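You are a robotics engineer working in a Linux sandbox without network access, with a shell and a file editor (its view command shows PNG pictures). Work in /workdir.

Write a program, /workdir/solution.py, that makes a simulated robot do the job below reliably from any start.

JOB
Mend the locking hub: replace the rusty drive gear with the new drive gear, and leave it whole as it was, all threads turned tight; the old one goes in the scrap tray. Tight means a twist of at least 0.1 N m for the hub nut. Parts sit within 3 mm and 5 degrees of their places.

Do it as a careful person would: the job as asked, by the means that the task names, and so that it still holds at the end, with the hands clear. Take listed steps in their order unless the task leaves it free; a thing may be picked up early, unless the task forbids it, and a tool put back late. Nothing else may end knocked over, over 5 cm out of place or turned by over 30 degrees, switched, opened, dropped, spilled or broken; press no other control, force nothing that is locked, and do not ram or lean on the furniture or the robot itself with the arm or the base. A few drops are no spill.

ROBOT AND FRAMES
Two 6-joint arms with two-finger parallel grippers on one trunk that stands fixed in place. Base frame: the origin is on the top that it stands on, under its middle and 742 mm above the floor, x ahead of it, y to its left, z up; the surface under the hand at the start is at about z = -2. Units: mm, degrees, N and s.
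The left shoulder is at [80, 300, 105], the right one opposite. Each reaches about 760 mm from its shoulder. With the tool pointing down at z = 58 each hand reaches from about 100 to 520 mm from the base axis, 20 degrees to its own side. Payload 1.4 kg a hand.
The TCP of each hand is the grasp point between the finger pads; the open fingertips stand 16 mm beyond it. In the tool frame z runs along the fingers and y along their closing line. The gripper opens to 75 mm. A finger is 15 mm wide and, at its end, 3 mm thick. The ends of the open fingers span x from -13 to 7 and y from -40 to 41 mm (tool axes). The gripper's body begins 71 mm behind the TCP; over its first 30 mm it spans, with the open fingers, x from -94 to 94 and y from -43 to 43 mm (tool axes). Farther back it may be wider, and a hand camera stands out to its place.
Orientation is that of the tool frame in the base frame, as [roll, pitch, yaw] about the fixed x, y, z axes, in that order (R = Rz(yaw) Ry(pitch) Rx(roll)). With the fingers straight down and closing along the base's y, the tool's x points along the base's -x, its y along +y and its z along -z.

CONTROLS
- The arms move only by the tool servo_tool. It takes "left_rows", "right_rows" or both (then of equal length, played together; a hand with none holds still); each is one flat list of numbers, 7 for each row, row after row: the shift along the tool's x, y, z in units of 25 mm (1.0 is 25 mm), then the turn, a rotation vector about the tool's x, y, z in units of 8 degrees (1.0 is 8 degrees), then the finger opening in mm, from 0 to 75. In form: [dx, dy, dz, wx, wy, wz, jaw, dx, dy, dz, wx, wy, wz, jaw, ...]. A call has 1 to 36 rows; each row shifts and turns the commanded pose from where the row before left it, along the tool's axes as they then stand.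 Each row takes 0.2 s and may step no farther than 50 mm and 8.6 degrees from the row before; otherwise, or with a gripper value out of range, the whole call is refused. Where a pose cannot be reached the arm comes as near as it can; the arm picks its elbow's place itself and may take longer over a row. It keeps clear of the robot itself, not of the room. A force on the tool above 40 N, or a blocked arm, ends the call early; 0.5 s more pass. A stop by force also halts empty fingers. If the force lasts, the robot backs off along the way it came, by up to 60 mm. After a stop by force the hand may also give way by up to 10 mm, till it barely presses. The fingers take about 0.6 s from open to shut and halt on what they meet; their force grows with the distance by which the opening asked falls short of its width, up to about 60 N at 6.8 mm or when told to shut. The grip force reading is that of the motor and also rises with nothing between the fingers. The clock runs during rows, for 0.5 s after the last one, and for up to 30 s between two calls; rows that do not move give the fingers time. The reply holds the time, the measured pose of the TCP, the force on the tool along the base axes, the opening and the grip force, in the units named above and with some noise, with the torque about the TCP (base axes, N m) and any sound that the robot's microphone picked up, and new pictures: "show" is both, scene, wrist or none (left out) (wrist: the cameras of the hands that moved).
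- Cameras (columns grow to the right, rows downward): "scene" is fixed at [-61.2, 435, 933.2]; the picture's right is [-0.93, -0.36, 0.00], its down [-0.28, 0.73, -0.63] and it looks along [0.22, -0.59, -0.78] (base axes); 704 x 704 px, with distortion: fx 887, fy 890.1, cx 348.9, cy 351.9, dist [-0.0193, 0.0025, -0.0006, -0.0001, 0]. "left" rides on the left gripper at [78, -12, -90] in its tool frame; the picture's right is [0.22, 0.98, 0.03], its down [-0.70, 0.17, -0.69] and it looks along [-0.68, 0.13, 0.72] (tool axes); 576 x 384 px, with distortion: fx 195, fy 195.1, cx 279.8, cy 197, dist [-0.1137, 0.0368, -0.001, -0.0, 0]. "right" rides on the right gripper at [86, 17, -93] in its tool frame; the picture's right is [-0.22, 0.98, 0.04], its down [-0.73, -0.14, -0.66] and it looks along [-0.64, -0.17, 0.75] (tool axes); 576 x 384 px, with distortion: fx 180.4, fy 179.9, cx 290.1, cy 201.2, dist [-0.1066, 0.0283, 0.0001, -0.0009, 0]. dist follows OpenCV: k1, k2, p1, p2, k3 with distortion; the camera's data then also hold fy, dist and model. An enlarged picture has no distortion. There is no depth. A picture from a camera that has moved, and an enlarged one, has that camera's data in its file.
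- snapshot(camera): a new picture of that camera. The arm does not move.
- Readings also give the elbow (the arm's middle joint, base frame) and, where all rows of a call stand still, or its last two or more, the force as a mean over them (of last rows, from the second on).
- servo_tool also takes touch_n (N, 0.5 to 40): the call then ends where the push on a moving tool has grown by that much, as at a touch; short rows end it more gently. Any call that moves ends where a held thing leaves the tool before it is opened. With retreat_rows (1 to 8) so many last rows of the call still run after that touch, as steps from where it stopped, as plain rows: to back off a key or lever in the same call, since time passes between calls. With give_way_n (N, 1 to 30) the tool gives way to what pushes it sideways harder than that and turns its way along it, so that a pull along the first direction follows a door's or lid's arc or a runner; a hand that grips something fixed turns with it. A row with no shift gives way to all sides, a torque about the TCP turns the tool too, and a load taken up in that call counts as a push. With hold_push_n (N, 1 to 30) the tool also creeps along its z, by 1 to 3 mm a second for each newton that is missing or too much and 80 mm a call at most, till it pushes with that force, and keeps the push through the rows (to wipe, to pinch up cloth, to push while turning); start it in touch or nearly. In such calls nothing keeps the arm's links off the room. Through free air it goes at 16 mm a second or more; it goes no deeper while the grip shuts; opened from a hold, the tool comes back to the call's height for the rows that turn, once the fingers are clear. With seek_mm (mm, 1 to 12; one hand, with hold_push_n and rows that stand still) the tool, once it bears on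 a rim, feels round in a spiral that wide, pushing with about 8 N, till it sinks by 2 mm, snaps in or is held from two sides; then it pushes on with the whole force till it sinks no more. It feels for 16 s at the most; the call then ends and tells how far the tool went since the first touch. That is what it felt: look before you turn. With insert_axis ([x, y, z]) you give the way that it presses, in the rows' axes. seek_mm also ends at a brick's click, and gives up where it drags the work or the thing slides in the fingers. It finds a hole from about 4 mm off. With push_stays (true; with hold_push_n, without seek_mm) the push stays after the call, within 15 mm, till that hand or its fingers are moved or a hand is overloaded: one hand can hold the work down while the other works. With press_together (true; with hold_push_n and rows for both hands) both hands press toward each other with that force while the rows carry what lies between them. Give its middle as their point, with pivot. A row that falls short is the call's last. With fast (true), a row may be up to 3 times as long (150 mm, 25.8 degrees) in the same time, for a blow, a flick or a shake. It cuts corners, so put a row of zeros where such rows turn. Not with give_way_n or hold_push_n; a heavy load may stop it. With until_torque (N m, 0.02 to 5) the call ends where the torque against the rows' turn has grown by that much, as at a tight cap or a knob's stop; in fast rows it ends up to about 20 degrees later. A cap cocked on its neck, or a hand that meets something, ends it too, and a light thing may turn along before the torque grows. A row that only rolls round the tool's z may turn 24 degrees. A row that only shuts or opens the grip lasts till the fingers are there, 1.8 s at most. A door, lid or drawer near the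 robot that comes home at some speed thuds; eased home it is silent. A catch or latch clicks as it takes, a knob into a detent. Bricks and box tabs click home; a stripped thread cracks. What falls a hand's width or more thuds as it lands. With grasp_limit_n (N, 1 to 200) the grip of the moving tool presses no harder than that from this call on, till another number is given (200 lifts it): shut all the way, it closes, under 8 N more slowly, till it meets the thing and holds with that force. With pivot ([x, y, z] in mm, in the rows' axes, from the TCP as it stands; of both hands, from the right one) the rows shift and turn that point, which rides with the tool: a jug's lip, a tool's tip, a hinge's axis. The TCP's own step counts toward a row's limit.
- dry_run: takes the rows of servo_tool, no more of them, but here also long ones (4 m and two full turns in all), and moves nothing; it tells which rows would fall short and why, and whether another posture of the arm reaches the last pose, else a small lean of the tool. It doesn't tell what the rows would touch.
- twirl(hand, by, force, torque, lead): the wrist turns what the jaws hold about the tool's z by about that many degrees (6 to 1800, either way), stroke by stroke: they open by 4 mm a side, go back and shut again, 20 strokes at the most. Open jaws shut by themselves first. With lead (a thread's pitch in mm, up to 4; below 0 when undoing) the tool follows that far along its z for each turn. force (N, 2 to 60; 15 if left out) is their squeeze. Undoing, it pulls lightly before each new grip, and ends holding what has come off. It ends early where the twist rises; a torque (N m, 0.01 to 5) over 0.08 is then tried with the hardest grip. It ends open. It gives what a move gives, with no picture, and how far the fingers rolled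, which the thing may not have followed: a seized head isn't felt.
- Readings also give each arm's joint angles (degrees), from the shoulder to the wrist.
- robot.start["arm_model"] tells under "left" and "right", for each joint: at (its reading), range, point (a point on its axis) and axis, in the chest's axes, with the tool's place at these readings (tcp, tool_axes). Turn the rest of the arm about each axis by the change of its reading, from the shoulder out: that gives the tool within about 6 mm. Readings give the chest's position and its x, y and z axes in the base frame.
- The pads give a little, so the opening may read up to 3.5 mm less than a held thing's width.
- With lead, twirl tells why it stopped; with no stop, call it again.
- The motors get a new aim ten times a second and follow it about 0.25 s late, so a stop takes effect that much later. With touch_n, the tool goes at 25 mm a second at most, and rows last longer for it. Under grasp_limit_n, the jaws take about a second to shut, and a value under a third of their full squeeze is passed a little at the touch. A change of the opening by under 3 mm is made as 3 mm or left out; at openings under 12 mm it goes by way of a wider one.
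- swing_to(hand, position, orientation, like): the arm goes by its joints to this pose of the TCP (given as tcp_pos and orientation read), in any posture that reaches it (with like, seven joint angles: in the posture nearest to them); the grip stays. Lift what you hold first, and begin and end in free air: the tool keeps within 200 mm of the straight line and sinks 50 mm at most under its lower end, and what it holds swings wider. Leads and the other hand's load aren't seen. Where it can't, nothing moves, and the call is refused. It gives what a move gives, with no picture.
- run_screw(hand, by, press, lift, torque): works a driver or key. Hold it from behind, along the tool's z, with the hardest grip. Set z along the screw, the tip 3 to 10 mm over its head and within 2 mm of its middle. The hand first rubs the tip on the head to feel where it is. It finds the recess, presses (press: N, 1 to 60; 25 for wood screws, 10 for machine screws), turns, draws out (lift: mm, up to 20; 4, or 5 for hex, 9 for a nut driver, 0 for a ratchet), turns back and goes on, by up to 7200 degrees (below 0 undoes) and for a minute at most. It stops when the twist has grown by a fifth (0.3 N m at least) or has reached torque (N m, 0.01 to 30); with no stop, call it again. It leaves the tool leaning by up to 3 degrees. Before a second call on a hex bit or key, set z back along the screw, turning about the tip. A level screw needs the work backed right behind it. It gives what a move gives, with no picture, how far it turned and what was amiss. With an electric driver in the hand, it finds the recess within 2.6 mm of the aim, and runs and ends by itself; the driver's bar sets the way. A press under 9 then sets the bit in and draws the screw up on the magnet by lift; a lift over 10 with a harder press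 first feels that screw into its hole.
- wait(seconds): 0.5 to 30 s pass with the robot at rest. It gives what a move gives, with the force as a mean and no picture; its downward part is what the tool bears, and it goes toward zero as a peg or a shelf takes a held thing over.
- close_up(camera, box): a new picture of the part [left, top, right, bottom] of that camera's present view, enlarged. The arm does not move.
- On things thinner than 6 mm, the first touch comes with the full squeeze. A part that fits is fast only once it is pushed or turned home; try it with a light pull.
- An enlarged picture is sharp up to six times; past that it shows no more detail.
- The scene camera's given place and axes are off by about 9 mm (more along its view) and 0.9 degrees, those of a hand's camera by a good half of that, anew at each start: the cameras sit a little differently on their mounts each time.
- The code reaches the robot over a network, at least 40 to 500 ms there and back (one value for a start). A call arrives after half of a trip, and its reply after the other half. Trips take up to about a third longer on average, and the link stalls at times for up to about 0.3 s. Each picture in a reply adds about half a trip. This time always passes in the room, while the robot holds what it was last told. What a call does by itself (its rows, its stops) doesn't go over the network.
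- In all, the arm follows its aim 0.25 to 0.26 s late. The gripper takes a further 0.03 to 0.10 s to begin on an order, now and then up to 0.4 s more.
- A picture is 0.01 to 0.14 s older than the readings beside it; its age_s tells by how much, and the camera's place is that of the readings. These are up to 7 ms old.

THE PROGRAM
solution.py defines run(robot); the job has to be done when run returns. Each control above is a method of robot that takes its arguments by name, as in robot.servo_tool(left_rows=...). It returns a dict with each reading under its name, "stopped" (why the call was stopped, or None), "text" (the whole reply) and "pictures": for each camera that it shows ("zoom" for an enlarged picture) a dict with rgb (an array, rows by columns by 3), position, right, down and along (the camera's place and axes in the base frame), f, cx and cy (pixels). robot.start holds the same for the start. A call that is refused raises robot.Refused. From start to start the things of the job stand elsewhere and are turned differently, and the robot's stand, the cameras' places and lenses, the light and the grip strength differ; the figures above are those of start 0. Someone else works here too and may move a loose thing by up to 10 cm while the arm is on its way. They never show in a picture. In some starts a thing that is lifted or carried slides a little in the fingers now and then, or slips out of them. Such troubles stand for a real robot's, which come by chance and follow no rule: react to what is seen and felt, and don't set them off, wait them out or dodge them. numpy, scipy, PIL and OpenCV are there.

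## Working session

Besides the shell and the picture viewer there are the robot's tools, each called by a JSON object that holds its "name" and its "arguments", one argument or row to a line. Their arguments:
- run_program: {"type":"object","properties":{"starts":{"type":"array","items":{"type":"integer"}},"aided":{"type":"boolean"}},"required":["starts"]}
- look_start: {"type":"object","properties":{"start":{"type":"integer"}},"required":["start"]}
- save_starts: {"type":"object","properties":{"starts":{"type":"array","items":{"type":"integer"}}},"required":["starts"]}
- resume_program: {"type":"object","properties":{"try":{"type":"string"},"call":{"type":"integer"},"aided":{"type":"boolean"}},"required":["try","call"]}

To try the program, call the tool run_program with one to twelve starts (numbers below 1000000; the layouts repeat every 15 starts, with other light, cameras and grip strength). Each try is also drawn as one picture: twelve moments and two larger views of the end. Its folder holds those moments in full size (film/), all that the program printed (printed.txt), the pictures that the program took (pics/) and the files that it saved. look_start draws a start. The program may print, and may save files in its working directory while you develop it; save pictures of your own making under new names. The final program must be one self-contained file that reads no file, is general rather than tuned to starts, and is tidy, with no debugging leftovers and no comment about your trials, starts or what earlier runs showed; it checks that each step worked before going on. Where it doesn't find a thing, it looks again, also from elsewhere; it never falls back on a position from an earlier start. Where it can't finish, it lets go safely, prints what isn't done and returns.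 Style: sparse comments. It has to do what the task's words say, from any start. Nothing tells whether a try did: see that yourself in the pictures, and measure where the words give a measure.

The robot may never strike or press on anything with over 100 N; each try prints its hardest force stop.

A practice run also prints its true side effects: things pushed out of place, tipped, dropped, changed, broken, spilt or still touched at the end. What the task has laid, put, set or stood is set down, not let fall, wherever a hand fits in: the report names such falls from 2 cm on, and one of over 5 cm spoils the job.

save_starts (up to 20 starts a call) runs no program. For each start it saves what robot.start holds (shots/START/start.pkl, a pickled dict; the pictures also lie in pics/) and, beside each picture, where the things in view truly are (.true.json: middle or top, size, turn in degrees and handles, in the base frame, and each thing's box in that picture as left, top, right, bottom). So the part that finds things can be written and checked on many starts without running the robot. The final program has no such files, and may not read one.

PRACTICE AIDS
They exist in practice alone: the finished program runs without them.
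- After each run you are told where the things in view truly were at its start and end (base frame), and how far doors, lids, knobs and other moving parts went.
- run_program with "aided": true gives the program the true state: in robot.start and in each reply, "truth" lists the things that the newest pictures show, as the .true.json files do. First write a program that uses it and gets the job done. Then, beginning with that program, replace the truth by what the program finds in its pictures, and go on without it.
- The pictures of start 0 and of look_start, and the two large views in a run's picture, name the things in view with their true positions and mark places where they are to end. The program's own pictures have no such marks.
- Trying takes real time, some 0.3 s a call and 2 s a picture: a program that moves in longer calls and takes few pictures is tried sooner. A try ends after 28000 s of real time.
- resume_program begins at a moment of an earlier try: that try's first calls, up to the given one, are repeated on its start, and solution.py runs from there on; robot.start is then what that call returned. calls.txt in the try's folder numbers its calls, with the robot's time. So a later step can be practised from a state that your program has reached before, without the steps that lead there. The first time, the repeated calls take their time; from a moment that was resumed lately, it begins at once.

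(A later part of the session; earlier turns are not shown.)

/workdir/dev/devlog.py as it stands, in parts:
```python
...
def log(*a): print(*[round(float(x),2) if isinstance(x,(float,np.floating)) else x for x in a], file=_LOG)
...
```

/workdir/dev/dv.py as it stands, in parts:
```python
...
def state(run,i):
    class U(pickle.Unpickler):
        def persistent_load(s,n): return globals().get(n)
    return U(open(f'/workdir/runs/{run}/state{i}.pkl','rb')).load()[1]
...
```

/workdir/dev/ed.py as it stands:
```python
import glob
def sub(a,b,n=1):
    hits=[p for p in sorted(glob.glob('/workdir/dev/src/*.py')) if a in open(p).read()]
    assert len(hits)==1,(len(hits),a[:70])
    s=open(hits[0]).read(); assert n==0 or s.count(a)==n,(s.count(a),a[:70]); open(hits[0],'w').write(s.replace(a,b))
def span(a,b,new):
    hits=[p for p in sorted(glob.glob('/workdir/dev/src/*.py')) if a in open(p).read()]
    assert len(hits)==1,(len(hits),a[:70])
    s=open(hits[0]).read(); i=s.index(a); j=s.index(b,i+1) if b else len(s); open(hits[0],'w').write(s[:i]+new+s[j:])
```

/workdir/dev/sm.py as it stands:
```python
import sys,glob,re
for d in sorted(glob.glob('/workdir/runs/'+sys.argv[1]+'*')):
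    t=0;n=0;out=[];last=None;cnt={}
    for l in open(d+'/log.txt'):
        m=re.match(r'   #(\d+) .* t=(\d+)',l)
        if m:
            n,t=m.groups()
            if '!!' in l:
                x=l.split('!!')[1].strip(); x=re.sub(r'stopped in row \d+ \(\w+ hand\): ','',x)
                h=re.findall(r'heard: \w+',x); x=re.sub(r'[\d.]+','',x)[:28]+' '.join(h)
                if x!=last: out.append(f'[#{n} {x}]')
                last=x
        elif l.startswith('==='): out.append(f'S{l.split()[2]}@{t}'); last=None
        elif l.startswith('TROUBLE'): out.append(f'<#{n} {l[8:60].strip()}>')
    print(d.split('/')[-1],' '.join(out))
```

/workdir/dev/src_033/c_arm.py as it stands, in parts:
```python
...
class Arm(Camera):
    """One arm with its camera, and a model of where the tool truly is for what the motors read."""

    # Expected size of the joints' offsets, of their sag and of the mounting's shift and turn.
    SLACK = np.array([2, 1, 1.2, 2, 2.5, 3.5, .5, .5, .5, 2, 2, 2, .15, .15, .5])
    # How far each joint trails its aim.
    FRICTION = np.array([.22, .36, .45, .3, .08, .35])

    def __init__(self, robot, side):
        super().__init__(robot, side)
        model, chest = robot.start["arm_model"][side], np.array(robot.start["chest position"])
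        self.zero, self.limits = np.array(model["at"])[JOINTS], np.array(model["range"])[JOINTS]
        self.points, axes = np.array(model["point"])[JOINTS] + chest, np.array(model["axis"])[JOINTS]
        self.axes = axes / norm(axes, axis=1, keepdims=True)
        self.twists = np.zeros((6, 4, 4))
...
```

```bash
cd /workdir/dev && python3 sm.py 034; cat > ms.py <<'E'
import sys,glob,re,numpy as np
np.set_printoptions(precision=2,suppress=True)
for d in sorted(glob.glob('/workdir/runs/'+sys.argv[1]+'*')):
    A=np.array([[float(x) for x in re.findall(r'-?\d+\.\d*',l)] for l in open(d+'/log.txt') if '#miss' in l])
    m,l=A[:,:6],A[:,6:]; ok=abs(l)>.8
    print(d[-8:],len(A),'bias',(m*ok).sum(0)/ok.sum(0),'over',(m*np.sign(l)*ok).sum(0)/ok.sum(0),'rms',np.sqrt((m*m*ok).sum(0)/ok.sum(0)))
E
python3 ms.py 033
```

```text
034_start3 S0@0 S1@136 S2@189 S3@325
_start10 482 bias [ 0.01 -0.01  0.01  0.01  0.22  0.01] over [ 0.02 -0.08  0.01  0.01 -0.31 -0.03] rms [0.19 0.24 0.22 0.21 0.37 0.23]
_start12 229 bias [ 0.01 -0.    0.02 -0.02  0.08  0.05] over [-0.02 -0.01  0.05 -0.01 -0.26  0.  ] rms [0.22 0.29 0.25 0.2  0.3  0.28]
_start13 49 bias [-0.05 -0.01  0.11  0.    0.19  0.03] over [ 0.09 -0.08 -0.04 -0.01 -0.19 -0.02] rms [0.26 0.23 0.27 0.21 0.19 0.22]
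_start14 107 bias [ 0.01 -0.01  0.1  -0.02 -0.02 -0.01] over [ 0.01 -0.11  0.05  0.03 -0.32 -0.03] rms [0.2  0.27 0.28 0.21 0.4  0.25]
3_start2 236 bias [-0.04  0.07 -0.01  0.01 -0.03 -0.02] over [ 0.04 -0.06  0.04 -0.04 -0.14  0.04] rms [0.19 0.28 0.28 0.31 0.39 0.24]
3_start3 605 bias [-0.02  0.02  0.01  0.    0.03 -0.03] over [ 0.1  -0.09  0.04 -0.06 -0.17 -0.02] rms [0.19 0.25 0.3  0.38 0.28 0.21]
3_start5 54 bias [-0.02  0.01  0.07 -0.01  0.23 -0.03] over [ 0.   -0.01  0.05  0.07 -0.23  0.11] rms [0.25 0.32 0.24 0.26 0.23 0.28]
3_start7 399 bias [-0.03  0.02 -0.01  0.01 -0.04  0.  ] over [ 0.06 -0.05  0.03  0.03 -0.25 -0.01] rms [0.24 0.29 0.3  0.26 0.32 0.29]
```

```bash
cd /workdir/dev && python3 - <<'E'
from ed import *
sub('[.22, .36, .45, .3, .08, .35]','[.22, .38, .43, .3, .25, .35]')
E
./mk None 3 x_drop.py
```

```text
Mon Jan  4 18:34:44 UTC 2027
```

{"name": "run_program", "arguments": {
  "starts": [5,12,13,2,3,7,10,14,16,24],
  "aided": true
}}

```text
start 5: the program ran to its end; ended at 181 s after 66 calls; force stops 0; side effects: none; picture: runs/035_start5/film.png
truly, at the start (base frame, mm): new drive gear middle [146.0, 47.0, 0.0], turned -63.0 degrees; hub cap middle [183.0, -156.0, 76.0], turned -88.0 degrees; hub nut middle [211.0, -155.0, 98.0], turned -167.0 degrees; hub nut middle [156.0, -126.0, 99.0], turned 77.0 degrees; hub nut middle [158.0, -188.0, 97.0], turned -88.0 degrees; scrap top [288.0, -534.0, -6.0], turned -51.0 degrees; brake cleaner can middle [563.0, 375.0, 96.0], turned -51.0 degrees; brake cleaner can cap middle [563.0, 375.0, 195.0], turned -51.0 degrees; leaflet middle [478.0, -140.0, 130.0], turned -91.0 degrees; scrap tray middle [288.0, -534.0, 5.0], turned -51.0 degrees; washer rest middle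 [280.0, 38.0, 2.0], turned -117.0 degrees; oxygen sensor box middle [742.0, 426.0, 19.0], turned 100.0 degrees
truly, at the end (base frame, mm): new drive gear middle [146.0, 47.0, 0.0], turned -63.0 degrees; hub cap middle [183.0, -156.0, 76.0], turned -88.0 degrees; hub nut middle [211.0, -155.0, 98.0], turned -167.0 degrees; hub nut middle [156.0, -126.0, 99.0], turned 77.0 degrees; hub nut middle [158.0, -188.0, 97.0], turned -88.0 degrees; scrap top [288.0, -534.0, -6.0], turned -51.0 degrees; scrap tray middle [288.0, -534.0, 5.0], turned -51.0 degrees; brake cleaner can cap middle [563.0, 375.0, 195.0], turned -51.0 degrees; brake cleaner can middle [563.0, 375.0, 96.0], turned -51.0 degrees; leaflet middle [478.0, -140.0, 130.0], turned -91.0 degrees; washer rest middle [280.0, 38.0, 2.0], turned -117.0 degrees
undoing nut 1 ^^^^^^^^^^^^^^^^^^^^^^^^^^^^^^^^^^^^^^^^^^^^^^^^^^
  File "solution.py", line 1014, in route
    raise Stuck("there is no clear way for the hand")
<run_path>.Stuck: there is no clear way for the hand

start 12: the program ran to its end; ended at 2591 s after 931 calls; force stops 0; side effects: none; picture: runs/035_start12/film.png
truly, at the start (base frame, mm): new drive gear middle [144.0, -31.0, 7.0], turned -80.0 degrees; hub cap middle [176.0, -166.0, 81.0], turned -92.0 degrees; hub nut middle [204.0, -166.0, 103.0], turned 63.0 degrees; hub nut middle [152.0, -134.0, 103.0], turned 150.0 degrees; hub nut middle [150.0, -195.0, 102.0], turned -92.0 degrees; scrap top [82.0, -515.0, 1.0], turned -102.0 degrees; brake cleaner can middle [533.0, 327.0, 102.0], turned -132.0 degrees; leaflet middle [457.0, -288.0, 135.0], turned -83.0 degrees; brake cleaner can cap middle [533.0, 327.0, 202.0], turned -132.0 degrees; washer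 rest middle [295.0, 60.0, 9.0], turned 99.0 degrees; scrap tray middle [82.0, -515.0, 11.0], turned -102.0 degrees; oxygen sensor box middle [774.0, 320.0, 29.0], turned 84.0 degrees
truly, at the end (base frame, mm): bronze washer middle [168.0, -165.0, 51.0], turned -92.0 degrees; new drive gear middle [219.0, -51.0, 19.0], turned 167.0 degrees; return spring middle [197.0, -349.0, 5.0], turned 31.0 degrees; hub cap middle [183.0, -437.0, 29.0], turned 119.0 degrees; hub nut middle [256.0, -397.0, 2.0], turned 124.0 degrees; hub nut middle [267.0, -335.0, 2.0], turned -140.0 degrees; hub nut middle [266.0, -528.0, 2.0], turned 72.0 degrees; rusty drive gear middle [71.0, -518.0, 11.0], turned 173.0 degrees; scrap top [79.0, -516.0, 1.0], turned -102.0 degrees; leaflet middle [457.0, -288.0, 135.0], turned -83.0 degrees; scrap tray middle [79.0, -516.0, 11.0], turned -102.0 degrees; brake cleaner can middle [533.0, 327.0, 102.0], turned -132.0 degrees; washer rest middle [295.0, 60.0, 9.0], turned 99.0 degrees

start 13: the program ran to its end; ended at 1386 s after 668 calls; force stops 0; side effects: lh rest was pushed out of place; picture: runs/035_start13/film.png
truly, at the start (base frame, mm): new drive gear middle [137.0, 112.0, 10.0], turned -106.0 degrees; hub cap middle [191.0, -122.0, 84.0], turned -86.0 degrees; hub nut middle [218.0, -120.0, 106.0], turned -108.0 degrees; hub nut middle [164.0, -93.0, 106.0], turned -47.0 degrees; hub nut middle [168.0, -154.0, 104.0], turned -86.0 degrees; scrap top [239.0, -365.0, 4.0], turned -73.0 degrees; leaflet middle [491.0, -197.0, 125.0], turned -77.0 degrees; scrap tray middle [239.0, -365.0, 14.0], turned -73.0 degrees; brake cleaner can middle [495.0, 495.0, 104.0], turned -132.0 degrees; brake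 cleaner can cap middle [495.0, 495.0, 203.0], turned -132.0 degrees; washer rest middle [290.0, 43.0, 12.0], turned 90.0 degrees; wheel studs box middle [585.0, -587.0, 25.0], turned -53.0 degrees; oxygen sensor box middle [739.0, 476.0, 30.0], turned 32.0 degrees
truly, at the end (base frame, mm): bronze washer middle [183.0, -123.0, 54.0], turned -86.0 degrees; new drive gear middle [143.0, 30.0, 10.0], turned 137.0 degrees; return spring middle [227.0, -511.0, 8.0], turned -168.0 degrees; hub cap middle [200.0, -564.0, 36.0], turned 107.0 degrees; hub nut middle [335.0, -219.0, 5.0], turned 86.0 degrees; rusty drive gear middle [263.0, -362.0, 14.0], turned -76.0 degrees; scrap top [239.0, -365.0, 4.0], turned -73.0 degrees; washer rest middle [342.0, 50.0, 12.0], turned 79.0 degrees; brake cleaner can middle [495.0, 495.0, 104.0], turned -132.0 degrees; leaflet middle [491.0, -197.0, 125.0], turned -77.0 degrees; scrap tray middle [239.0, -365.0, 14.0], turned -73.0 degrees

start 2: the program ran to its end; ended at 1244 s after 619 calls; force stops 0; side effects: lh rest was pushed out of place; picture: runs/035_start2/film.png
truly, at the start (base frame, mm): new drive gear middle [160.0, 332.0, 6.0], turned -132.0 degrees; hub cap middle [207.0, 119.0, 87.0], turned -94.0 degrees; hub nut middle [237.0, 117.0, 111.0], turned 12.0 degrees; hub nut middle [182.0, 154.0, 110.0], turned 168.0 degrees; hub nut middle [177.0, 88.0, 110.0], turned 126.0 degrees; scrap top [167.0, -122.0, -1.0], turned -132.0 degrees; washer rest middle [323.0, 320.0, 8.0], turned -101.0 degrees; leaflet middle [479.0, 114.0, 138.0], turned -94.0 degrees; wheel studs box middle [575.0, -390.0, 21.0], turned -93.0 degrees; scrap tray middle [167.0, -122.0, 9.0], turned -132.0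 degrees; headlamp bulb box middle [757.0, -342.0, 46.0], turned 135.0 degrees
truly, at the end (base frame, mm): bronze washer middle [199.0, 120.0, 54.0], turned -94.0 degrees; new drive gear middle [212.0, 549.0, 6.0], turned 178.0 degrees; return spring middle [453.0, 444.0, 15.0], turned -129.0 degrees; hub cap middle [418.0, 470.0, 22.0], turned 50.0 degrees; hub nut middle [251.0, 403.0, 1.0], turned -62.0 degrees; hub nut middle [214.0, 464.0, 1.0], turned 16.0 degrees; hub nut middle [311.0, 429.0, 1.0], turned 57.0 degrees; rusty drive gear middle [159.0, -95.0, 10.0], turned -15.0 degrees; scrap top [167.0, -122.0, -1.0], turned -132.0 degrees; washer rest middle [305.0, 325.0, 8.0], turned -51.0 degrees; scrap tray middle [167.0, -122.0, 9.0], turned -132.0 degrees; wheel studs box middle [575.0, -390.0, 21.0], turned -93.0 degrees

start 3: the program ran to its end; ended at 1996 s after 1031 calls; force stops 0; side effects: none; picture: runs/035_start3/film.png
truly, at the start (base frame, mm): new drive gear middle [-31.0, 105.0, 8.0], turned -101.0 degrees; hub cap middle [173.0, -36.0, 92.0], turned -80.0 degrees; hub nut middle [204.0, -31.0, 117.0], turned 115.0 degrees; hub nut middle [139.0, -7.0, 117.0], turned 3.0 degrees; hub nut middle [151.0, -75.0, 116.0], turned 11.0 degrees; scrap top [267.0, -374.0, 0.0], turned -35.0 degrees; scrap tray middle [267.0, -374.0, 10.0], turned -35.0 degrees; washer rest middle [237.0, 207.0, 10.0], turned -111.0 degrees; brake cleaner can middle [455.0, 524.0, 95.0], turned -26.0 degrees; brake cleaner can cap middle [455.0, 524.0, 188.0], turned -26.0 degrees; leaflet middle [471.0, 7.0, 127.0], turned -76.0 degrees; wheel studs box middle [656.0, -433.0, 21.0], turned -66.0 degrees
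truly, at the end (base frame, mm):

start 7: the program ran to its end; ended at 1707 s after 1065 calls; force stops 0; side effects: lh cap is still touched; picture: runs/035_start7/film.png
truly, at the start (base frame, mm): new drive gear middle [52.0, 112.0, 6.0], turned -116.0 degrees; hub cap middle [191.0, -65.0, 87.0], turned -90.0 degrees; hub nut middle [220.0, -65.0, 110.0], turned 106.0 degrees; hub nut middle [163.0, -32.0, 111.0], turned 30.0 degrees; hub nut middle [163.0, -98.0, 112.0], turned -115.0 degrees; scrap top [167.0, -488.0, -1.0], turned -96.0 degrees; leaflet middle [445.0, -171.0, 136.0], turned -102.0 degrees; brake cleaner can middle [554.0, 438.0, 92.0], turned -104.0 degrees; brake cleaner can cap middle [554.0, 438.0, 183.0], turned -104.0 degrees; washer rest middle [283.0, 98.0, 8.0], turned -116.0 degrees; scrap tray middle [167.0, -488.0, 8.0], turned -96.0 degrees; wheel studs box middle [536.0, -609.0, 21.0], turned -126.0 degrees; oxygen sensor box middle [797.0, 466.0, 26.0], turned 84.0 degrees
truly, at the end (base frame, mm): new drive gear middle [52.0, 112.0, 6.0], turned -116.0 degrees; hub cap middle [191.0, -66.0, 87.0], turned -90.0 degrees; hub nut middle [270.0, -228.0, 1.0], turned -110.0 degrees; hub nut middle [163.0, -32.0, 119.0], turned 169.0 degrees; hub nut middle [163.0, -98.0, 112.0], turned -115.0 degrees; scrap top [167.0, -488.0, -1.0], turned -96.0 degrees; washer rest middle [283.0, 98.0, 8.0], turned -116.0 degrees; leaflet middle [445.0, -171.0, 136.0], turned -102.0 degrees
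undoing nut 2 ^^^^^^^^^^^^^^^^^^^^^^^^^^^^^^^^^^^^^^^^^^^^^^^^^^
  File "solution.py", line 1014, in route
    raise Stuck("there is no clear way for the hand")
<run_path>.Stuck: there is no clear way for the hand

start 10: the program ran to its end; ended at 1581 s after 873 calls; force stops 0; side effects: lh cap on the floor; lh gear was dropped, not set down; picture: runs/035_start10/film.png
truly, at the start (base frame, mm): new drive gear middle [232.0, -7.0, 5.0], turned 75.0 degrees; hub cap middle [101.0, 89.0, 85.0], turned 79.0 degrees; hub nut middle [73.0, 95.0, 109.0], turned -130.0 degrees; hub nut middle [122.0, 52.0, 107.0], turned 79.0 degrees; hub nut middle [135.0, 116.0, 110.0], turned 21.0 degrees; scrap top [247.0, 348.0, -2.0], turned 79.0 degrees; scrap tray middle [247.0, 348.0, 9.0], turned 79.0 degrees
truly, at the end (base frame, mm): bronze washer middle [110.0, 88.0, 53.0], turned 79.0 degrees; new drive gear middle [-15.0, 612.0, 5.0], turned 42.0 degrees; return spring middle [81.0, 532.0, 2.0], turned 154.0 degrees; hub cap middle [861.0, -399.0, -711.0], turned -165.0 degrees; hub nut middle [260.0, 209.0, 0.0], turned 68.0 degrees; hub nut middle [0.0, 529.0, 0.0], turned -128.0 degrees; hub nut middle [276.0, 471.0, 0.0], turned 67.0 degrees; rusty drive gear middle [269.0, 342.0, 9.0], turned -167.0 degrees; scrap top [249.0, 352.0, -2.0], turned 80.0 degrees; wheel studs box middle [-160.0, 658.0, 18.0], turned 70.0 degrees; headlamp bulb box middle [-323.0, 732.0, 47.0], turned -88.0 degrees; scrap tray middle [249.0, 352.0, 9.0], turned 80.0 degrees; headlamp bulb box middle [-434.0, 669.0, 47.0], turned -43.0 degrees

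start 14: the program ran to its end; ended at 615 s after 300 calls; force stops 0; side effects: none; picture: runs/035_start14/film.png
truly, at the start (base frame, mm): new drive gear middle [157.0, 144.0, 4.0], turned -131.0 degrees; hub cap middle [163.0, -86.0, 82.0], turned -104.0 degrees; hub nut middle [190.0, -93.0, 104.0], turned -159.0 degrees; hub nut middle [145.0, -49.0, 105.0], turned 10.0 degrees; hub nut middle [129.0, -110.0, 105.0], turned 101.0 degrees; scrap top [129.0, -507.0, -2.0], turned -83.0 degrees; scrap tray middle [129.0, -507.0, 8.0], turned -83.0 degrees; washer rest middle [351.0, 109.0, 6.0], turned 106.0 degrees; wheel studs box middle [370.0, -658.0, 17.0], turned -68.0 degrees; brake cleaner can middle [669.0, 315.0, 87.0], turned -140.0 degrees; leaflet middle [417.0, -189.0, 131.0], turned -108.0 degrees; headlamp bulb box middle [630.0, -635.0, 46.0], turned 53.0 degrees
truly, at the end (base frame, mm): new drive gear middle [157.0, 144.0, 4.0], turned -131.0 degrees; hub cap middle [163.0, -86.0, 82.0], turned -104.0 degrees; hub nut middle [215.0, -120.0, 19.0], turned 92.0 degrees; hub nut middle [145.0, -49.0, 105.0], turned 10.0 degrees; hub nut middle [129.0, -110.0, 105.0], turned 101.0 degrees; scrap top [129.0, -507.0, -2.0], turned -83.0 degrees; scrap tray middle [129.0, -507.0, 8.0], turned -83.0 degrees; leaflet middle [417.0, -189.0, 131.0], turned -108.0 degrees; washer rest middle [351.0, 109.0, 6.0], turned 106.0 degrees; wheel studs box middle [370.0, -658.0, 17.0], turned -68.0 degrees; brake cleaner can cap middle [669.0, 315.0, 176.0], turned -140.0 degrees; brake cleaner can middle [669.0, 315.0, 87.0], turned -140.0 degrees
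undoing nut 2 ^^^^^^^^^^^^^^^^^^^^^^^^^^^^^^^^^^^^^^^^^^^^^^^^^^
  File "solution.py", line 1014, in route
    raise Stuck("there is no clear way for the hand")
<run_path>.Stuck: there is no clear way for the hand

start 16: the program ran to its end; ended at 160 s after 67 calls; force stops 0; side effects: none; picture: runs/035_start16/film.png
truly, at the start (base frame, mm): new drive gear middle [203.0, -135.0, 6.0], turned 111.0 degrees; hub cap middle [134.0, 50.0, 86.0], turned 82.0 degrees; hub nut middle [105.0, 54.0, 109.0], turned 142.0 degrees; hub nut middle [156.0, 14.0, 107.0], turned 82.0 degrees; hub nut middle [165.0, 78.0, 108.0], turned -47.0 degrees; scrap top [250.0, 434.0, -1.0], turned 105.0 degrees; scrap tray middle [250.0, 434.0, 9.0], turned 105.0 degrees
truly, at the end (base frame, mm): new drive gear middle [203.0, -135.0, 6.0], turned 111.0 degrees; hub cap middle [134.0, 50.0, 86.0], turned 82.0 degrees; hub nut middle [105.0, 54.0, 109.0], turned 142.0 degrees; hub nut middle [156.0, 14.0, 107.0], turned 82.0 degrees; hub nut middle [165.0, 78.0, 108.0], turned -47.0 degrees; scrap top [250.0, 434.0, -1.0], turned 105.0 degrees; scrap tray middle [250.0, 434.0, 9.0], turned 105.0 degrees; washer rest middle [9.0, -175.0, 8.0], turned 32.0 degrees
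undoing nut 1 ^^^^^^^^^^^^^^^^^^^^^^^^^^^^^^^^^^^^^^^^^^^^^^^^^^
  File "solution.py", line 1014, in route
    raise Stuck("there is no clear way for the hand")
<run_path>.Stuck: there is no clear way for the hand

start 24: the program ran to its end; ended at 1495 s after 730 calls; force stops 0; side effects: hub bench stock0 tipped; hub bench stock0 was pushed out of place; picture: runs/035_start24/film.png
truly, at the start (base frame, mm): new drive gear middle [133.0, -9.0, 2.0], turned -100.0 degrees; hub cap middle [190.0, -121.0, 76.0], turned -87.0 degrees; hub nut middle [216.0, -120.0, 98.0], turned -147.0 degrees; hub nut middle [163.0, -93.0, 96.0], turned -87.0 degrees; hub nut middle [166.0, -153.0, 97.0], turned -124.0 degrees; scrap top [274.0, -542.0, -3.0], turned -124.0 degrees; leaflet middle [481.0, -166.0, 123.0], turned -78.0 degrees; brake cleaner can middle [564.0, 396.0, 98.0], turned -29.0 degrees; brake cleaner can cap middle [564.0, 396.0, 198.0], turned -29.0 degrees; washer rest middle [279.0, 115.0, 4.0], turned -109.0 degrees; scrap tray middle [274.0, -542.0, 7.0], turned -124.0 degrees; wheel studs box middle [613.0, -656.0, 16.0], turned -100.0 degrees
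truly, at the end (base frame, mm):
```

```bash
cd /workdir/dev; ./ds 035
```

```text
035_start10 scrap tray moved between calls 762 778 [247.0, 348.0, 9.0] [248.0, 352.0, 9.0] [130.0, 179.0, 30.0]
035_start12 scrap tray moved between calls 555 560 [82.0, -515.0, 11.0] [79.0, -516.0, 11.0] [130.0, 175.0, 28.0]
035_start13 washer rest moved between calls 546 552 [290.0, 43.0, 12.0] [342.0, 50.0, 12.0] [57.0, 57.0, 24.0]
035_start2 washer rest moved between calls 375 383 [323.0, 320.0, 8.0] [326.0, 321.0, 8.0] [62.0, 62.0, 26.0]
035_start2 washer rest moved between calls 424 432 [326.0, 321.0, 8.0] [324.0, 321.0, 8.0] [62.0, 62.0, 26.0]
035_start2 leaflet moved between calls 456 462 [480.0, 114.0, 138.0] [481.0, 112.0, 138.0] [454.0, 208.0, 287.0]
035_start2 washer rest moved between calls 514 521 [324.0, 321.0, 8.0] [305.0, 325.0, 8.0] [62.0, 62.0, 26.0]
035_start24 brake cleaner can moved between calls 514 517 [564.0, 396.0, 98.0] [683.0, 349.0, 28.0] [71.0, 69.0, 211.0]
035_start3 leaflet moved between calls 730 737 [472.0, 7.0, 127.0] [587.0, 28.0, 127.0] [413.0, 189.0, 261.0]
== /workdir/runs/035_start10
MODE False;ok;DROP spring [259 452 216] →[186, 528, 2], 141, 0);ok;DROP spring [194 150 196] →[263, 169, 2], 12, 180);ok;DROP spring [277 196 205] →[306, 224, 2], 116, 0);PARKED spring;ok;DROP cap [154 77 210] →[861, -399, -711], -165, 0);4 ('there is no clear way for the hand');GAVE UP cap there is no clear way for the hand;("the hand can't get at the new gear");ok;DROP new gear [134 29 199] →[277, -165, 5], 52, 0);ok;DROP new gear [140 46 239] →[75, -93, 5], 164, 180);ok;DROP new gear [174 119 164] →[288, 300, 22], 175, 90);PARKED new gear;
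== /workdir/runs/035_start12
MODE False;ok;DROP spring [ 247 -269 112] →[198, -313, 5], -77, 180);ok;DROP spring [ 175 -164 124] →[265, -286, 5], -93, 0);ok;DROP spring [ 194 -131 181] ;PARKED spring;ok;DROP cap [ 243 -390 171] →[183, -437, 29], 119, 75);4 ("the hand can't get at the cap");GAVE UP cap the hand can't get at the cap;ok;DROP new gear [ 204 -137 195] →[219, -51, 19], 167, 90);4 ("the new gear wasn't found");GAVE UP new gear the new gear wasn't found;
== /workdir/runs/035_start13
MODE False;4 ('there is no clear way for the hand');GAVE UP spring there is no clear way for the hand;ok;DROP cap [ 221 -542 104] →[200, -564, 36], 107, 90);4 ('there is no clear way for the hand');GAVE UP cap there is no clear way for the hand;ok;DROP new gear [181 22 119] →[138, 112, 10], -106, 0);ok;DROP new gear [188 -94 146] →[167, 105, 10], -75, 0);ok;DROP new gear [ 181 -119 130] →[334, 142, 10], 122, 0);PARKED new gear;
== /workdir/runs/035_start14
MODE True;ok;DROP nut [ 267 -355 181] →[271, -439, -1], 174, 0);ok;DROP nut [ 244 -422 216] →[325, -479, 1], -134, 103);ok;DROP nut [187 -92 123] →[215, -120, 19], 92, 0);4 ('there is no clear way for the hand');=== step GIVEUP;
== /workdir/runs/035_start16
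7 ('there is no clear way for the hand');=== step GIVEUP;
== /workdir/runs/035_start2
MODE False;ok;DROP spring [211 118 133] →[283, 289, 14], 152, 46);ok;DROP spring [208 117 154] →[378, 324, 15], 64, 90);ok;DROP spring [207 118 177] →[116, 246, 15], -163, 90);("a place is out of the arm's reach");PARKED spring;ok;DROP cap [178 515 182] →[418, 470, 22], 50, 90);4 ('there is no clear way for the hand');GAVE UP cap there is no clear way for the hand;ok;GAVE UP new gear the new gear sat askew in the fingers;
== /workdir/runs/035_start24
MODE False;ok;DROP spring [ 169 -121 118] →[595, 300, 0], -24, 180);("the hand can't get at the spring");ok;DROP spring [182 -2 91] ;ok;DROP spring [185 -29 112] →[184, 45, 0], -148, 180);PARKED spring;ok;DROP cap [ 228 -156 213] ;4 ('there is no clear way for the hand');GAVE UP cap there is no clear way for the hand;ok;DROP new gear [168 -48 157] ;ok;DROP new gear [167 -48 156] ;ok;DROP new gear [ 170 -123 123] ;PARKED new gear;
== /workdir/runs/035_start3
MODE False;ok;DROP spring [285 -55 109] →[330, -92, 17], -43, 90);ok;DROP spring [ 289 -176 150] ;ok;DROP spring [166 -4 222] →[307, -127, 5], 125, 0);PARKED spring;ok;DROP cap [160 -35 170] →[438, 109, 38], -62, 90);4 ('there is no clear way for the hand');GAVE UP cap there is no clear way for the hand;ok;DROP new gear [264 -36 263] ;ok;DROP new gear [ 319 -369 109] →[301, -494, 21], -125, 90);("the new gear wasn't found");ok;DROP new gear [ 282 -479 86] ;PARKED new gear;
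== /workdir/runs/035_start5
7 ('there is no clear way for the hand');=== step GIVEUP;
== /workdir/runs/035_start7
MODE False;("a nut doesn't come off");6 ('there is no clear way for the hand');=== step GIVEUP;('there is no clear way for the hand');
```

```bash
cd /workdir/dev; ls ../runs | tail -12; for s in 5 16; do echo == $s; grep -h 'TROUBLE' ../runs/035_start$s/log.txt | head -1 | cut -c1-220; done; ./lg 035_start5 60 67 | head -20; echo; ./lg 035_start16 60 67 | head -20; for s in 13 14 10 2 3 24; do echo == $s; grep -h 'TROUBLE.*clear way' ../runs/035_start$s/log.txt | cut -c50-260 | uniq; done
```

```text
033_start7
034_start3
035_start10
035_start12
035_start13
035_start14
035_start16
035_start2
035_start24
035_start3
035_start5
035_start7
== 5
TROUBLE Stuck('there is no clear way for the hand') [('remove', 1538), ('unscrew', 1692), ('reach_nut', 1664), ('travel', 1024), ('go', 1018), ('route', 1014)]
== 16
TROUBLE Stuck('there is no clear way for the hand') [('remove', 1538), ('unscrew', 1692), ('reach_nut', 1664), ('travel', 1024), ('go', 1018), ('route', 1014)]
#60 se l 19  p=254.3,378.3,207.8 o=-178.3,15.8,-156.6 F=1.0,0.4,0.4 j=19.8 g=0.1
behold scene 0.46 0.44 [-0.48 -1.32  0.96  0.42 -0.47 -2.89]
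tray [ 311.23 -520.7    -5.6 ] 41.99 [185.82 128.44]
#63 se l 21  p=135.1,-0.2,205.9 o=-169.4,14.0,140.1 F=-0.1,0.7,-1.7 j=74.9 g=0.0
discern new gear left 0.9 [142.    54.     4.49] [144.82  51.62  -0.9 ] 0.13 ('T', [146.0, 47.0, 0.0], -63.0, 0)
=== step 1 begins after call 65 cpu 23 rss 265
=== step 2 begins after call 65 cpu 24 rss 265
TROUBLE Stuck('there is no clear way for the hand') [('remove', 1538), ('unscrew', 1692), ('reach_nut', 1664), ('travel', 1024), ('go', 1018), ('route', 1014)]
TROUBLE Stuck('there is no clear way for the hand') [('remove', 1538), ('unscrew', 1692), ('reach_nut', 1664), ('travel', 1024), ('go', 1018), ('route', 1014)]
TROUBLE Stuck('there is no clear way for the hand') [('remove', 1538), ('unscrew', 1692), ('reach_nut', 1664), ('travel', 1024), ('go', 1018), ('route', 1014)]
TROUBLE Stuck('there is no clear way for the hand') [('remove', 1538), ('unscrew', 1692), ('reach_nut', 1664), ('travel', 1024), ('go', 1018), ('route', 1014)]
TROUBLE Stuck('there is no clear way for the hand') [('remove', 1538), ('unscrew', 1692), ('reach_nut', 1664), ('travel', 1024), ('go', 1018), ('route', 1014)]
TROUBLE Stuck('there is no clear way for the hand') [('remove', 1538), ('unscrew', 1692), ('reach_nut', 1664), ('travel', 1024), ('go', 1018), ('route', 1014)]
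TROUBLE Stuck('there is no clear way for the hand') [('remove', 1538), ('unscrew', 1692), ('reach_nut', 1664), ('travel', 1024), ('go', 1018), ('route', 1014)]
Traceback (most recent call last):
File "solution.py", line 1861, in run
must(job,f)
~~~~^^^^^^^
File "solution.py", line 1850, in must
if t: raise t

#61 se r 22  p=234.4,-384.5,202.2 o=-179.1,11.3,155.5 F=1.1,-0.4,0.7 j=20.0 g=0.1
behold scene 0.81 0.79 [13.19 25.19  1.7   0.45  0.28  0.89]
tray [260.59 435.65  -0.81] 14.04 [187.24 144.55]
#64 se r 23  p=98.6,-117.8,201.2 o=-178.9,10.8,-101.1 F=-1.2,0.0,-0.2 j=75.0 g=0.0
discern new gear right 0.66 [ 211.   -135.      9.78] [ 213.61 -133.33    6.37] 0.25 ('T', [203.0, -135.0, 6.0], 111.0, 0)
=== step 1 begins after call 66 cpu 25 rss 251
=== step 2 begins after call 66 cpu 26 rss 251
TROUBLE Stuck('there is no clear way for the hand') [('remove', 1538), ('unscrew', 1692), ('reach_nut', 1664), ('travel', 1024), ('go', 1018), ('route', 1014)]
TROUBLE Stuck('there is no clear way for the hand') [('remove', 1538), ('unscrew', 1692), ('reach_nut', 1664), ('travel', 1024), ('go', 1018), ('route', 1014)]
TROUBLE Stuck('there is no clear way for the hand') [('remove', 1538), ('unscrew', 1692), ('reach_nut', 1664), ('travel', 1024), ('go', 1018), ('route', 1014)]
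TROUBLE Stuck('there is no clear way for the hand') [('remove', 1538), ('unscrew', 1692), ('reach_nut', 1664), ('travel', 1024), ('go', 1018), ('route', 1014)]
TROUBLE Stuck('there is no clear way for the hand') [('remove', 1538), ('unscrew', 1692), ('reach_nut', 1664), ('travel', 1024), ('go', 1018), ('route', 1014)]
TROUBLE Stuck('there is no clear way for the hand') [('remove', 1538), ('unscrew', 1692), ('reach_nut', 1664), ('travel', 1024), ('go', 1018), ('route', 1014)]
TROUBLE Stuck('there is no clear way for the hand') [('remove', 1538), ('unscrew', 1692), ('reach_nut', 1664), ('travel', 1024), ('go', 1018), ('route', 1014)]
Traceback (most recent call last):
File "solution.py", line 1861, in run
must(job,f)
~~~~^^^^^^^
File "solution.py", line 1850, in must
if t: raise t
== 13
') [('fetch', 1531), ('pick', 1373), ('travel', 1024), ('go', 1018), ('route', 1014)]
') [('fetch', 1529), ('bring', 1523), ('pick', 1373), ('travel', 1024), ('go', 1018), ('route', 1014)]
== 14
') [('fetch', 1529), ('bring', 1523), ('pick', 1373), ('travel', 1024), ('go', 1018), ('route', 1014)]
== 10
') [('fetch', 1529), ('bring', 1523), ('pick', 1373), ('travel', 1024), ('go', 1018), ('route', 1014)]
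== 2
') [('fetch', 1529), ('bring', 1523), ('pick', 1373), ('travel', 1024), ('go', 1018), ('route', 1014)]
== 3
') [('fetch', 1529), ('bring', 1523), ('pick', 1373), ('travel', 1024), ('go', 1018), ('route', 1014)]
== 24
') [('fetch', 1529), ('bring', 1523), ('pick', 1373), ('travel', 1024), ('go', 1018), ('route', 1014)]
```

```bash
cd /workdir/dev && awk '/=== step 3/,/TROUBLE/' ../runs/035_start7/log.txt | grep '^stroke\|^pulled\|TROUBLE' | cut -c1-170 | awk 'NR<=26 || NR%12==0'
```

```text
stroke 105.23 4 -0.53 187.3 12.8 [ 0.37 -0.18  0.44  0.2   0.22 -0.04] ('T', [163.0, -32.0, 111.0], 30.0, 0)
stroke 106.18 5 -26.75 187.3 12.6 [-0.21 -0.43 -0.41  0.19 -0.16 -0.06] ('T', [163.0, -32.0, 111.0], 64.0, 0)
stroke 106.15 4 -27.41 187.3 12.4 [-0.34 -0.72 -0.38  0.09 -0.09  0.09] ('T', [163.0, -32.0, 112.0], 123.0, 0)
stroke 106.65 4 -27.25 187.3 12.6 [-0.73 -0.71 -0.97  0.09  0.22  0.26] ('T', [163.0, -32.0, 112.0], -177.0, 0)
stroke 106.87 4 -28.07 187.3 12.6 [-0.37 -0.6   0.02 -0.01  0.08  0.33] ('T', [163.0, -32.0, 112.0], -118.0, 0)
stroke 107.15 4 -28.91 187.3 12.4 [-0.08 -0.89  0.88 -0.22  0.06 -0.  ] ('T', [163.0, -32.0, 112.0], -59.0, 0)
stroke 107.25 4 -29.16 187.3 12.6 [-0.07 -0.46  0.92  0.08  0.15  0.15] ('T', [163.0, -32.0, 112.0], 1.0, 0)
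stroke 107.41 4 -28.61 187.3 12.6 [ 0.2  -0.57 -0.26  0.28  0.16  0.3 ] ('T', [163.0, -32.0, 113.0], 62.0, 0)
stroke 107.8 4 -29.32 187.3 12.6 [-0.16 -0.64  1.38  0.18  0.14  0.19] ('T', [163.0, -32.0, 113.0], 121.0, 0)
stroke 107.92 4 -27.39 187.3 12.4 [-0.67 -0.54  1.04  0.09  0.02  0.11] ('T', [163.0, -32.0, 113.0], -177.0, 0)
stroke 108.05 4 -28.8 187.3 12.6 [-0.21 -0.92  0.14  0.08  0.06  0.1 ] ('T', [163.0, -32.0, 113.0], -118.0, 0)
stroke 108.35 4 -29.74 187.3 12.4 [ 0.19 -0.58 -0.22  0.08  0.13 -0.04] ('T', [163.0, -32.0, 114.0], -59.0, 0)
pulled -0.01
stroke 108.53 4 -30.68 187.3 12.4 [-0.19 -0.64 -0.05 -0.13 -0.01  0.12] ('T', [163.0, -32.0, 114.0], 0.0, 0)
pulled 0.22
stroke 108.86 4 -30.23 187.3 12.6 [ 0.06 -0.41 -1.09  0.17  0.1   0.27] ('T', [163.0, -32.0, 114.0], 60.0, 0)
pulled 0.12
stroke 109.01 4 -28.92 187.3 12.6 [-0.61 -0.59  0.54 -0.02 -0.14 -0.02] ('T', [163.0, -32.0, 114.0], 122.0, 0)
pulled 0.0
stroke 109.2 4 -30.8 187.3 12.4 [-0.3  -0.45 -0.33  0.17 -0.02  0.2 ] ('T', [163.0, -32.0, 114.0], 180.0, 0)
pulled 0.1
stroke 109.37 4 -30.19 187.3 12.6 [-0.25 -0.57 -0.18  0.17  0.11  0.02] ('T', [163.0, -32.0, 115.0], -120.0, 0)
pulled 0.01
stroke 109.87 4 -29.91 187.3 12.4 [-0.2  -0.46 -1.03 -0.03  0.02  0.09] ('T', [163.0, -32.0, 115.0], -59.0, 0)
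pulled 0.12
stroke 109.48 4 -30.47 187.3 12.8 [-0.27 -0.59  1.73  0.27  0.   -0.07] ('T', [163.0, -32.0, 115.0], 0.0, 0)
stroke 110.67 4 -31.87 187.3 12.4 [-0.   -0.52 -0.54  0.06  0.04  0.14] ('T', [163.0, -32.0, 116.0], -61.0, 0)
stroke 112.17 4 -29.46 187.3 12.4 [-0.5  -0.61  0.1   0.18  0.03  0.34] ('T', [163.0, -32.0, 117.0], -59.0, 0)
stroke 112.81 4 -30.55 187.3 12.8 [-0.27 -0.21  2.29  0.17  0.09  0.15] ('T', [163.0, -32.0, 119.0], -60.0, 0)
stroke 113.02 4 -32.06 187.3 12.8 [-0.15 -0.19  0.97  0.16  0.03  0.24] ('T', [163.0, -32.0, 119.0], -61.0, 0)
stroke 112.42 4 -29.47 187.3 12.8 [-0.1  -0.62  1.05  0.97 -0.16 -0.59] ('T', [162.0, -32.0, 119.0], -59.0, 0)
stroke 113.34 4 -30.4 187.3 12.6 [ 0.49 -0.39  0.08 -0.03 -0.01  0.21] ('T', [163.0, -32.0, 119.0], -120.0, 0)
stroke 112.93 4 -33.25 187.3 12.6 [-0.56 -0.29  0.   -0.25 -0.    0.05] ('T', [163.0, -32.0, 119.0], -123.0, 0)
stroke 112.5 4 -30.46 187.3 12.6 [-0.69 -0.16  0.38  0.07  0.2   0.15] ('T', [163.0, -32.0, 119.0], -120.0, 0)
stroke 112.69 4 -29.85 187.3 12.8 [ 0.23 -0.24  0.69 -0.13 -0.08  0.04] ('T', [163.0, -32.0, 119.0], -119.0, 0)
stroke 112.98 4 -31.12 187.3 12.6 [-0.14 -1.1  -0.01  0.16 -0.13  0.08] ('T', [162.0, -32.0, 119.0], -121.0, 0)
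stroke 113.54 4 -29.41 187.3 12.6 [ 0.67 -0.42 -1.24 -0.12  0.04 -0.01] ('T', [163.0, -32.0, 119.0], -119.0, 0)
stroke 113.04 4 -41.82 187.3 12.4 [-0.14 -1.02  0.51 -0.06 -0.04  0.09] ('T', [163.0, -32.0, 119.0], 168.0, 0)
```

```bash
cd /workdir/dev && n=$(awk '/=== step 3/{print $7}' ../runs/035_start7/log.txt); ./lg 035_start7 $((n+4)) $((n+36)) | grep -v '^inspect'; echo ...; ./lg 035_start7 700 722 | grep -v '^inspect'; python3 - <<'E'
from dv import *
j=state('035_start7',3); print(j.arm.limits.T, j.arm.errors)
E
```

```text
#173 se r 3 fast=True p=157.5,-24.6,147.1 o=178.1,0.4,-178.8 F=-0.8,-0.5,-0.9 j=24.7 g=0.0
#175 se r 2  p=157.9,-23.2,144.0 o=178.0,0.4,-179.1 F=-0.1,0.9,0.1 j=24.7 g=0.0
#176 se r 3  p=157.5,-22.6,128.6 o=177.7,-0.1,-179.1 F=0.5,1.3,0.3 j=24.5 g=0.2
#177 se r 2  p=158.0,-22.9,129.0 o=177.6,0.1,-179.0 F=0.2,2.1,0.6 j=24.5 g=0.1
#178 se r 1 40 p=157.7,-23.3,129.2 o=177.9,0.1,-178.9 F=0.8,0.4,0.2 j=12.8 g=35.7
stroke 105.23 4 -0.53 187.3 12.8 [ 0.37 -0.18  0.44  0.2   0.22 -0.04] ('T', [163.0, -32.0, 111.0], 30.0, 0)
#179 se r 20 fast=True p=156.9,-23.9,128.7 o=178.3,1.1,-144.8 F=0.9,-0.4,1.1 j=12.8 g=36.4 !!  right hand out of reach, approached as far as the arm can: row 4 (row 4: th
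#180 se r 1 200 p=157.3,-24.0,128.6 o=178.5,1.3,-144.7 F=-0.5,0.0,-0.7 j=22.9 g=0.1
#181 se r 11 fast=True p=157.2,-24.0,128.6 o=178.5,1.3,-144.7 F=-0.7,-1.5,-1.0 j=22.9 g=0.0 !!  right hand out of reach, approached as far as the arm can: row 1 (row 1: t
#183 se r 10  p=158.7,-23.6,144.2 o=178.1,-0.5,155.1 F=-0.2,0.5,0.0 j=22.9 g=0.0
#184 se r 3  p=159.1,-21.8,133.0 o=177.5,-0.4,155.0 F=0.5,0.5,-0.8 j=22.9 g=0.1
#185 se r 1 40 p=158.4,-23.0,133.0 o=177.8,-0.5,154.9 F=0.9,1.2,0.4 j=12.6 g=37.0
stroke 106.18 5 -26.75 187.3 12.6 [-0.21 -0.43 -0.41  0.19 -0.16 -0.06] ('T', [163.0, -32.0, 111.0], 64.0, 0)
#186 se r 23 fast=True p=157.2,-23.6,131.6 o=177.9,1.4,-145.7 F=-1.0,-0.6,0.1 j=12.6 g=36.8 !!  right hand out of reach, approached as far as the arm can: row 7 (row 7: t
#187 se r 1 200 p=157.2,-23.6,131.5 o=178.0,1.4,-145.3 F=0.2,-0.8,0.1 j=22.7 g=0.1
#188 se r 10 fast=True p=157.2,-23.6,131.5 o=178.0,1.4,-145.3 F=-0.9,-1.0,-1.0 j=22.7 g=0.0 !!  right hand out of reach, approached as far as the arm can: row 1 (row 1: t
#190 se r 10  p=157.8,-21.4,142.9 o=178.2,-0.5,154.5 F=-0.4,1.5,1.5 j=22.7 g=0.1
#191 se r 3  p=159.8,-22.3,131.9 o=177.8,-0.7,153.9 F=0.8,1.8,0.9 j=22.7 g=0.1
#192 se r 2  p=158.7,-21.7,131.9 o=177.3,-0.6,154.2 F=1.3,1.1,0.5 j=22.7 g=0.0
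#193 se r 1 40 p=158.4,-23.3,132.0 o=177.7,-0.6,154.1 F=0.1,-0.2,0.2 j=12.4 g=37.4
stroke 106.15 4 -27.41 187.3 12.4 [-0.34 -0.72 -0.38  0.09 -0.09  0.09] ('T', [163.0, -32.0, 112.0], 123.0, 0)
#194 se r 23 fast=True p=157.9,-22.6,130.7 o=178.5,1.1,-145.6 F=-0.3,-0.2,-0.6 j=12.4 g=37.9 !!  right hand out of reach, approached as far as the arm can: row 7 (row 7: 
#195 se r 1 200 p=158.1,-22.8,130.7 o=178.5,1.1,-145.3 F=-0.3,-0.4,-0.6 j=22.5 g=0.0
#196 se r 10 fast=True p=158.1,-22.8,130.7 o=178.5,1.1,-145.3 F=0.2,-0.2,-0.5 j=22.5 g=0.1 !!  right hand out of reach, approached as far as the arm can: row 1 (row 1: th
#198 se r 10  p=157.8,-22.8,143.1 o=178.3,-0.6,154.8 F=0.2,0.7,-0.1 j=22.5 g=0.1
#199 se r 3  p=159.0,-22.6,133.1 o=177.7,-0.8,154.4 F=0.4,0.7,1.5 j=22.5 g=0.1
#200 se r 1 40 p=158.8,-23.5,133.1 o=177.7,-0.9,154.1 F=0.9,1.6,0.9 j=12.6 g=36.0
stroke 106.65 4 -27.25 187.3 12.6 [-0.73 -0.71 -0.97  0.09  0.22  0.26] ('T', [163.0, -32.0, 112.0], -177.0, 0)
#201 se r 23 fast=True p=157.9,-23.4,131.7 o=178.0,1.6,-146.3 F=-1.1,-1.0,0.9 j=12.6 g=35.9 !!  right hand out of reach, approached as far as the arm can: row 7 (row 7: t
#202 se r 1 200 p=157.1,-23.9,130.9 o=178.4,1.1,-146.2 F=-0.3,-2.0,-0.7 j=22.7 g=0.1
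#203 se r 10 fast=True p=156.8,-24.4,131.2 o=178.5,0.9,-146.2 F=-0.8,-2.2,-0.5 j=22.7 g=0.1 !!  right hand out of reach, approached as far as the arm can: row 1 (row 1: t
...
#700 se r 10  p=158.7,-21.0,143.5 o=177.8,-0.7,150.4 F=1.4,2.1,1.3 j=22.5 g=0.1
#701 se r 2  p=159.4,-22.5,139.8 o=177.7,-0.9,149.7 F=0.7,1.4,-0.2 j=22.5 g=0.2
#702 se r 1 40 p=159.0,-23.5,139.1 o=177.6,-0.9,149.5 F=-0.7,-0.3,1.1 j=12.4 g=37.9
stroke 113.33 4 -31.77 187.3 12.4 [-0.95 -0.6   0.12 -0.04  0.04  0.33] ('T', [163.0, -32.0, 119.0], -1.0, 0)
#703 se r 23 fast=True p=157.2,-23.6,137.8 o=178.3,1.1,-150.3 F=-0.6,0.0,0.0 j=12.4 g=37.3 !!  right hand out of reach, approached as far as the arm can: row 7 (row 7: th
#704 se r 5  p=157.2,-23.6,137.8 o=178.3,1.1,-150.3 F=0.3,-0.8,0.7 j=12.4 g=37.8 !!  right hand out of reach, approached as far as the arm can: row 1 (row 1: the arm woul
pulled 0.0
#705 se r 2  p=157.2,-23.6,137.8 o=178.3,1.1,-150.3 F=0.1,-0.6,0.1 j=12.4 g=37.5
#706 se r 1 200 p=157.0,-23.4,137.8 o=178.3,1.2,-150.2 F=0.3,-0.9,0.5 j=22.5 g=0.0
#707 se r 9 fast=True p=157.3,-23.6,142.9 o=178.3,1.2,-150.2 F=-0.6,-0.9,-0.8 j=22.5 g=0.0 !!  right hand out of reach, approached as far as the arm can: row 2 (row 2: th
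#709 se r 10  p=159.5,-19.6,144.2 o=177.8,-0.9,149.8 F=1.0,1.3,0.7 j=22.5 g=0.1
#710 se r 2  p=159.1,-21.8,140.7 o=177.4,-0.9,149.3 F=1.2,1.0,1.4 j=22.5 g=0.1
#711 se r 2  p=158.8,-21.8,140.3 o=177.4,-0.9,149.3 F=-0.2,0.5,0.4 j=22.5 g=0.0
#712 se r 1 40 p=157.9,-23.1,140.3 o=177.8,-0.8,149.1 F=0.6,0.7,1.5 j=12.6 g=36.2
stroke 113.34 4 -32.29 187.3 12.6 [ 0.13 -0.82 -1.09  0.15 -0.08  0.2 ] ('T', [163.0, -32.0, 119.0], 58.0, 0)
#713 se r 23 fast=True p=157.0,-24.1,138.9 o=178.3,1.0,-149.1 F=-0.6,-1.0,0.7 j=12.6 g=36.6 !!  right hand out of reach, approached as far as the arm can: row 7 (row 7: t
#714 se r 5  p=156.7,-24.1,139.2 o=178.3,1.0,-149.0 F=-0.5,-1.0,0.7 j=12.6 g=36.2 !!  right hand out of reach, approached as far as the arm can: row 1 (row 1: the arm wou
pulled 0.3
#715 se r 2  p=156.8,-24.0,138.9 o=178.3,0.9,-149.0 F=-0.5,-2.2,2.3 j=12.6 g=36.3
#716 se r 1 200 p=157.1,-23.9,138.9 o=178.2,1.0,-149.0 F=-0.3,-1.2,0.6 j=22.7 g=0.0
#717 se r 9 fast=True p=157.4,-23.0,141.9 o=178.2,1.1,-149.0 F=-1.3,-1.1,-0.6 j=22.7 g=0.0 !!  right hand out of reach, approached as far as the arm can: row 2 (row 2: th
#719 se r 10  p=160.1,-21.6,143.6 o=177.9,-0.7,151.0 F=0.5,0.8,1.2 j=22.7 g=0.0
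#720 se r 2  p=158.7,-21.9,140.3 o=177.4,-0.8,150.8 F=1.1,0.4,0.4 j=22.7 g=0.1
#721 se r 2  p=158.6,-23.1,138.7 o=177.6,-0.8,150.7 F=0.5,0.7,0.2 j=22.7 g=0.1
#722 se r 1 40 p=158.3,-23.4,138.7 o=177.7,-0.8,150.7 F=-0.6,0.2,-0.8 j=12.4 g=37.8
stroke 113.12 4 -30.93 187.3 12.4 [-0.32 -0.85  0.25  0.07 -0.02 -0.03] ('T', [162.0, -32.0, 119.0], 120.0, 0)
[[-148.  -88.    2.  -88.    2. -118.]
 [ 173.  118.  175.   88.  178.  118.]] [-0.93 -0.37  0.82  1.55  0.28  0.48 -0.16  0.17 -0.03  0.14  0.33 -0.11 -0.17 -0.08  0.01]
```

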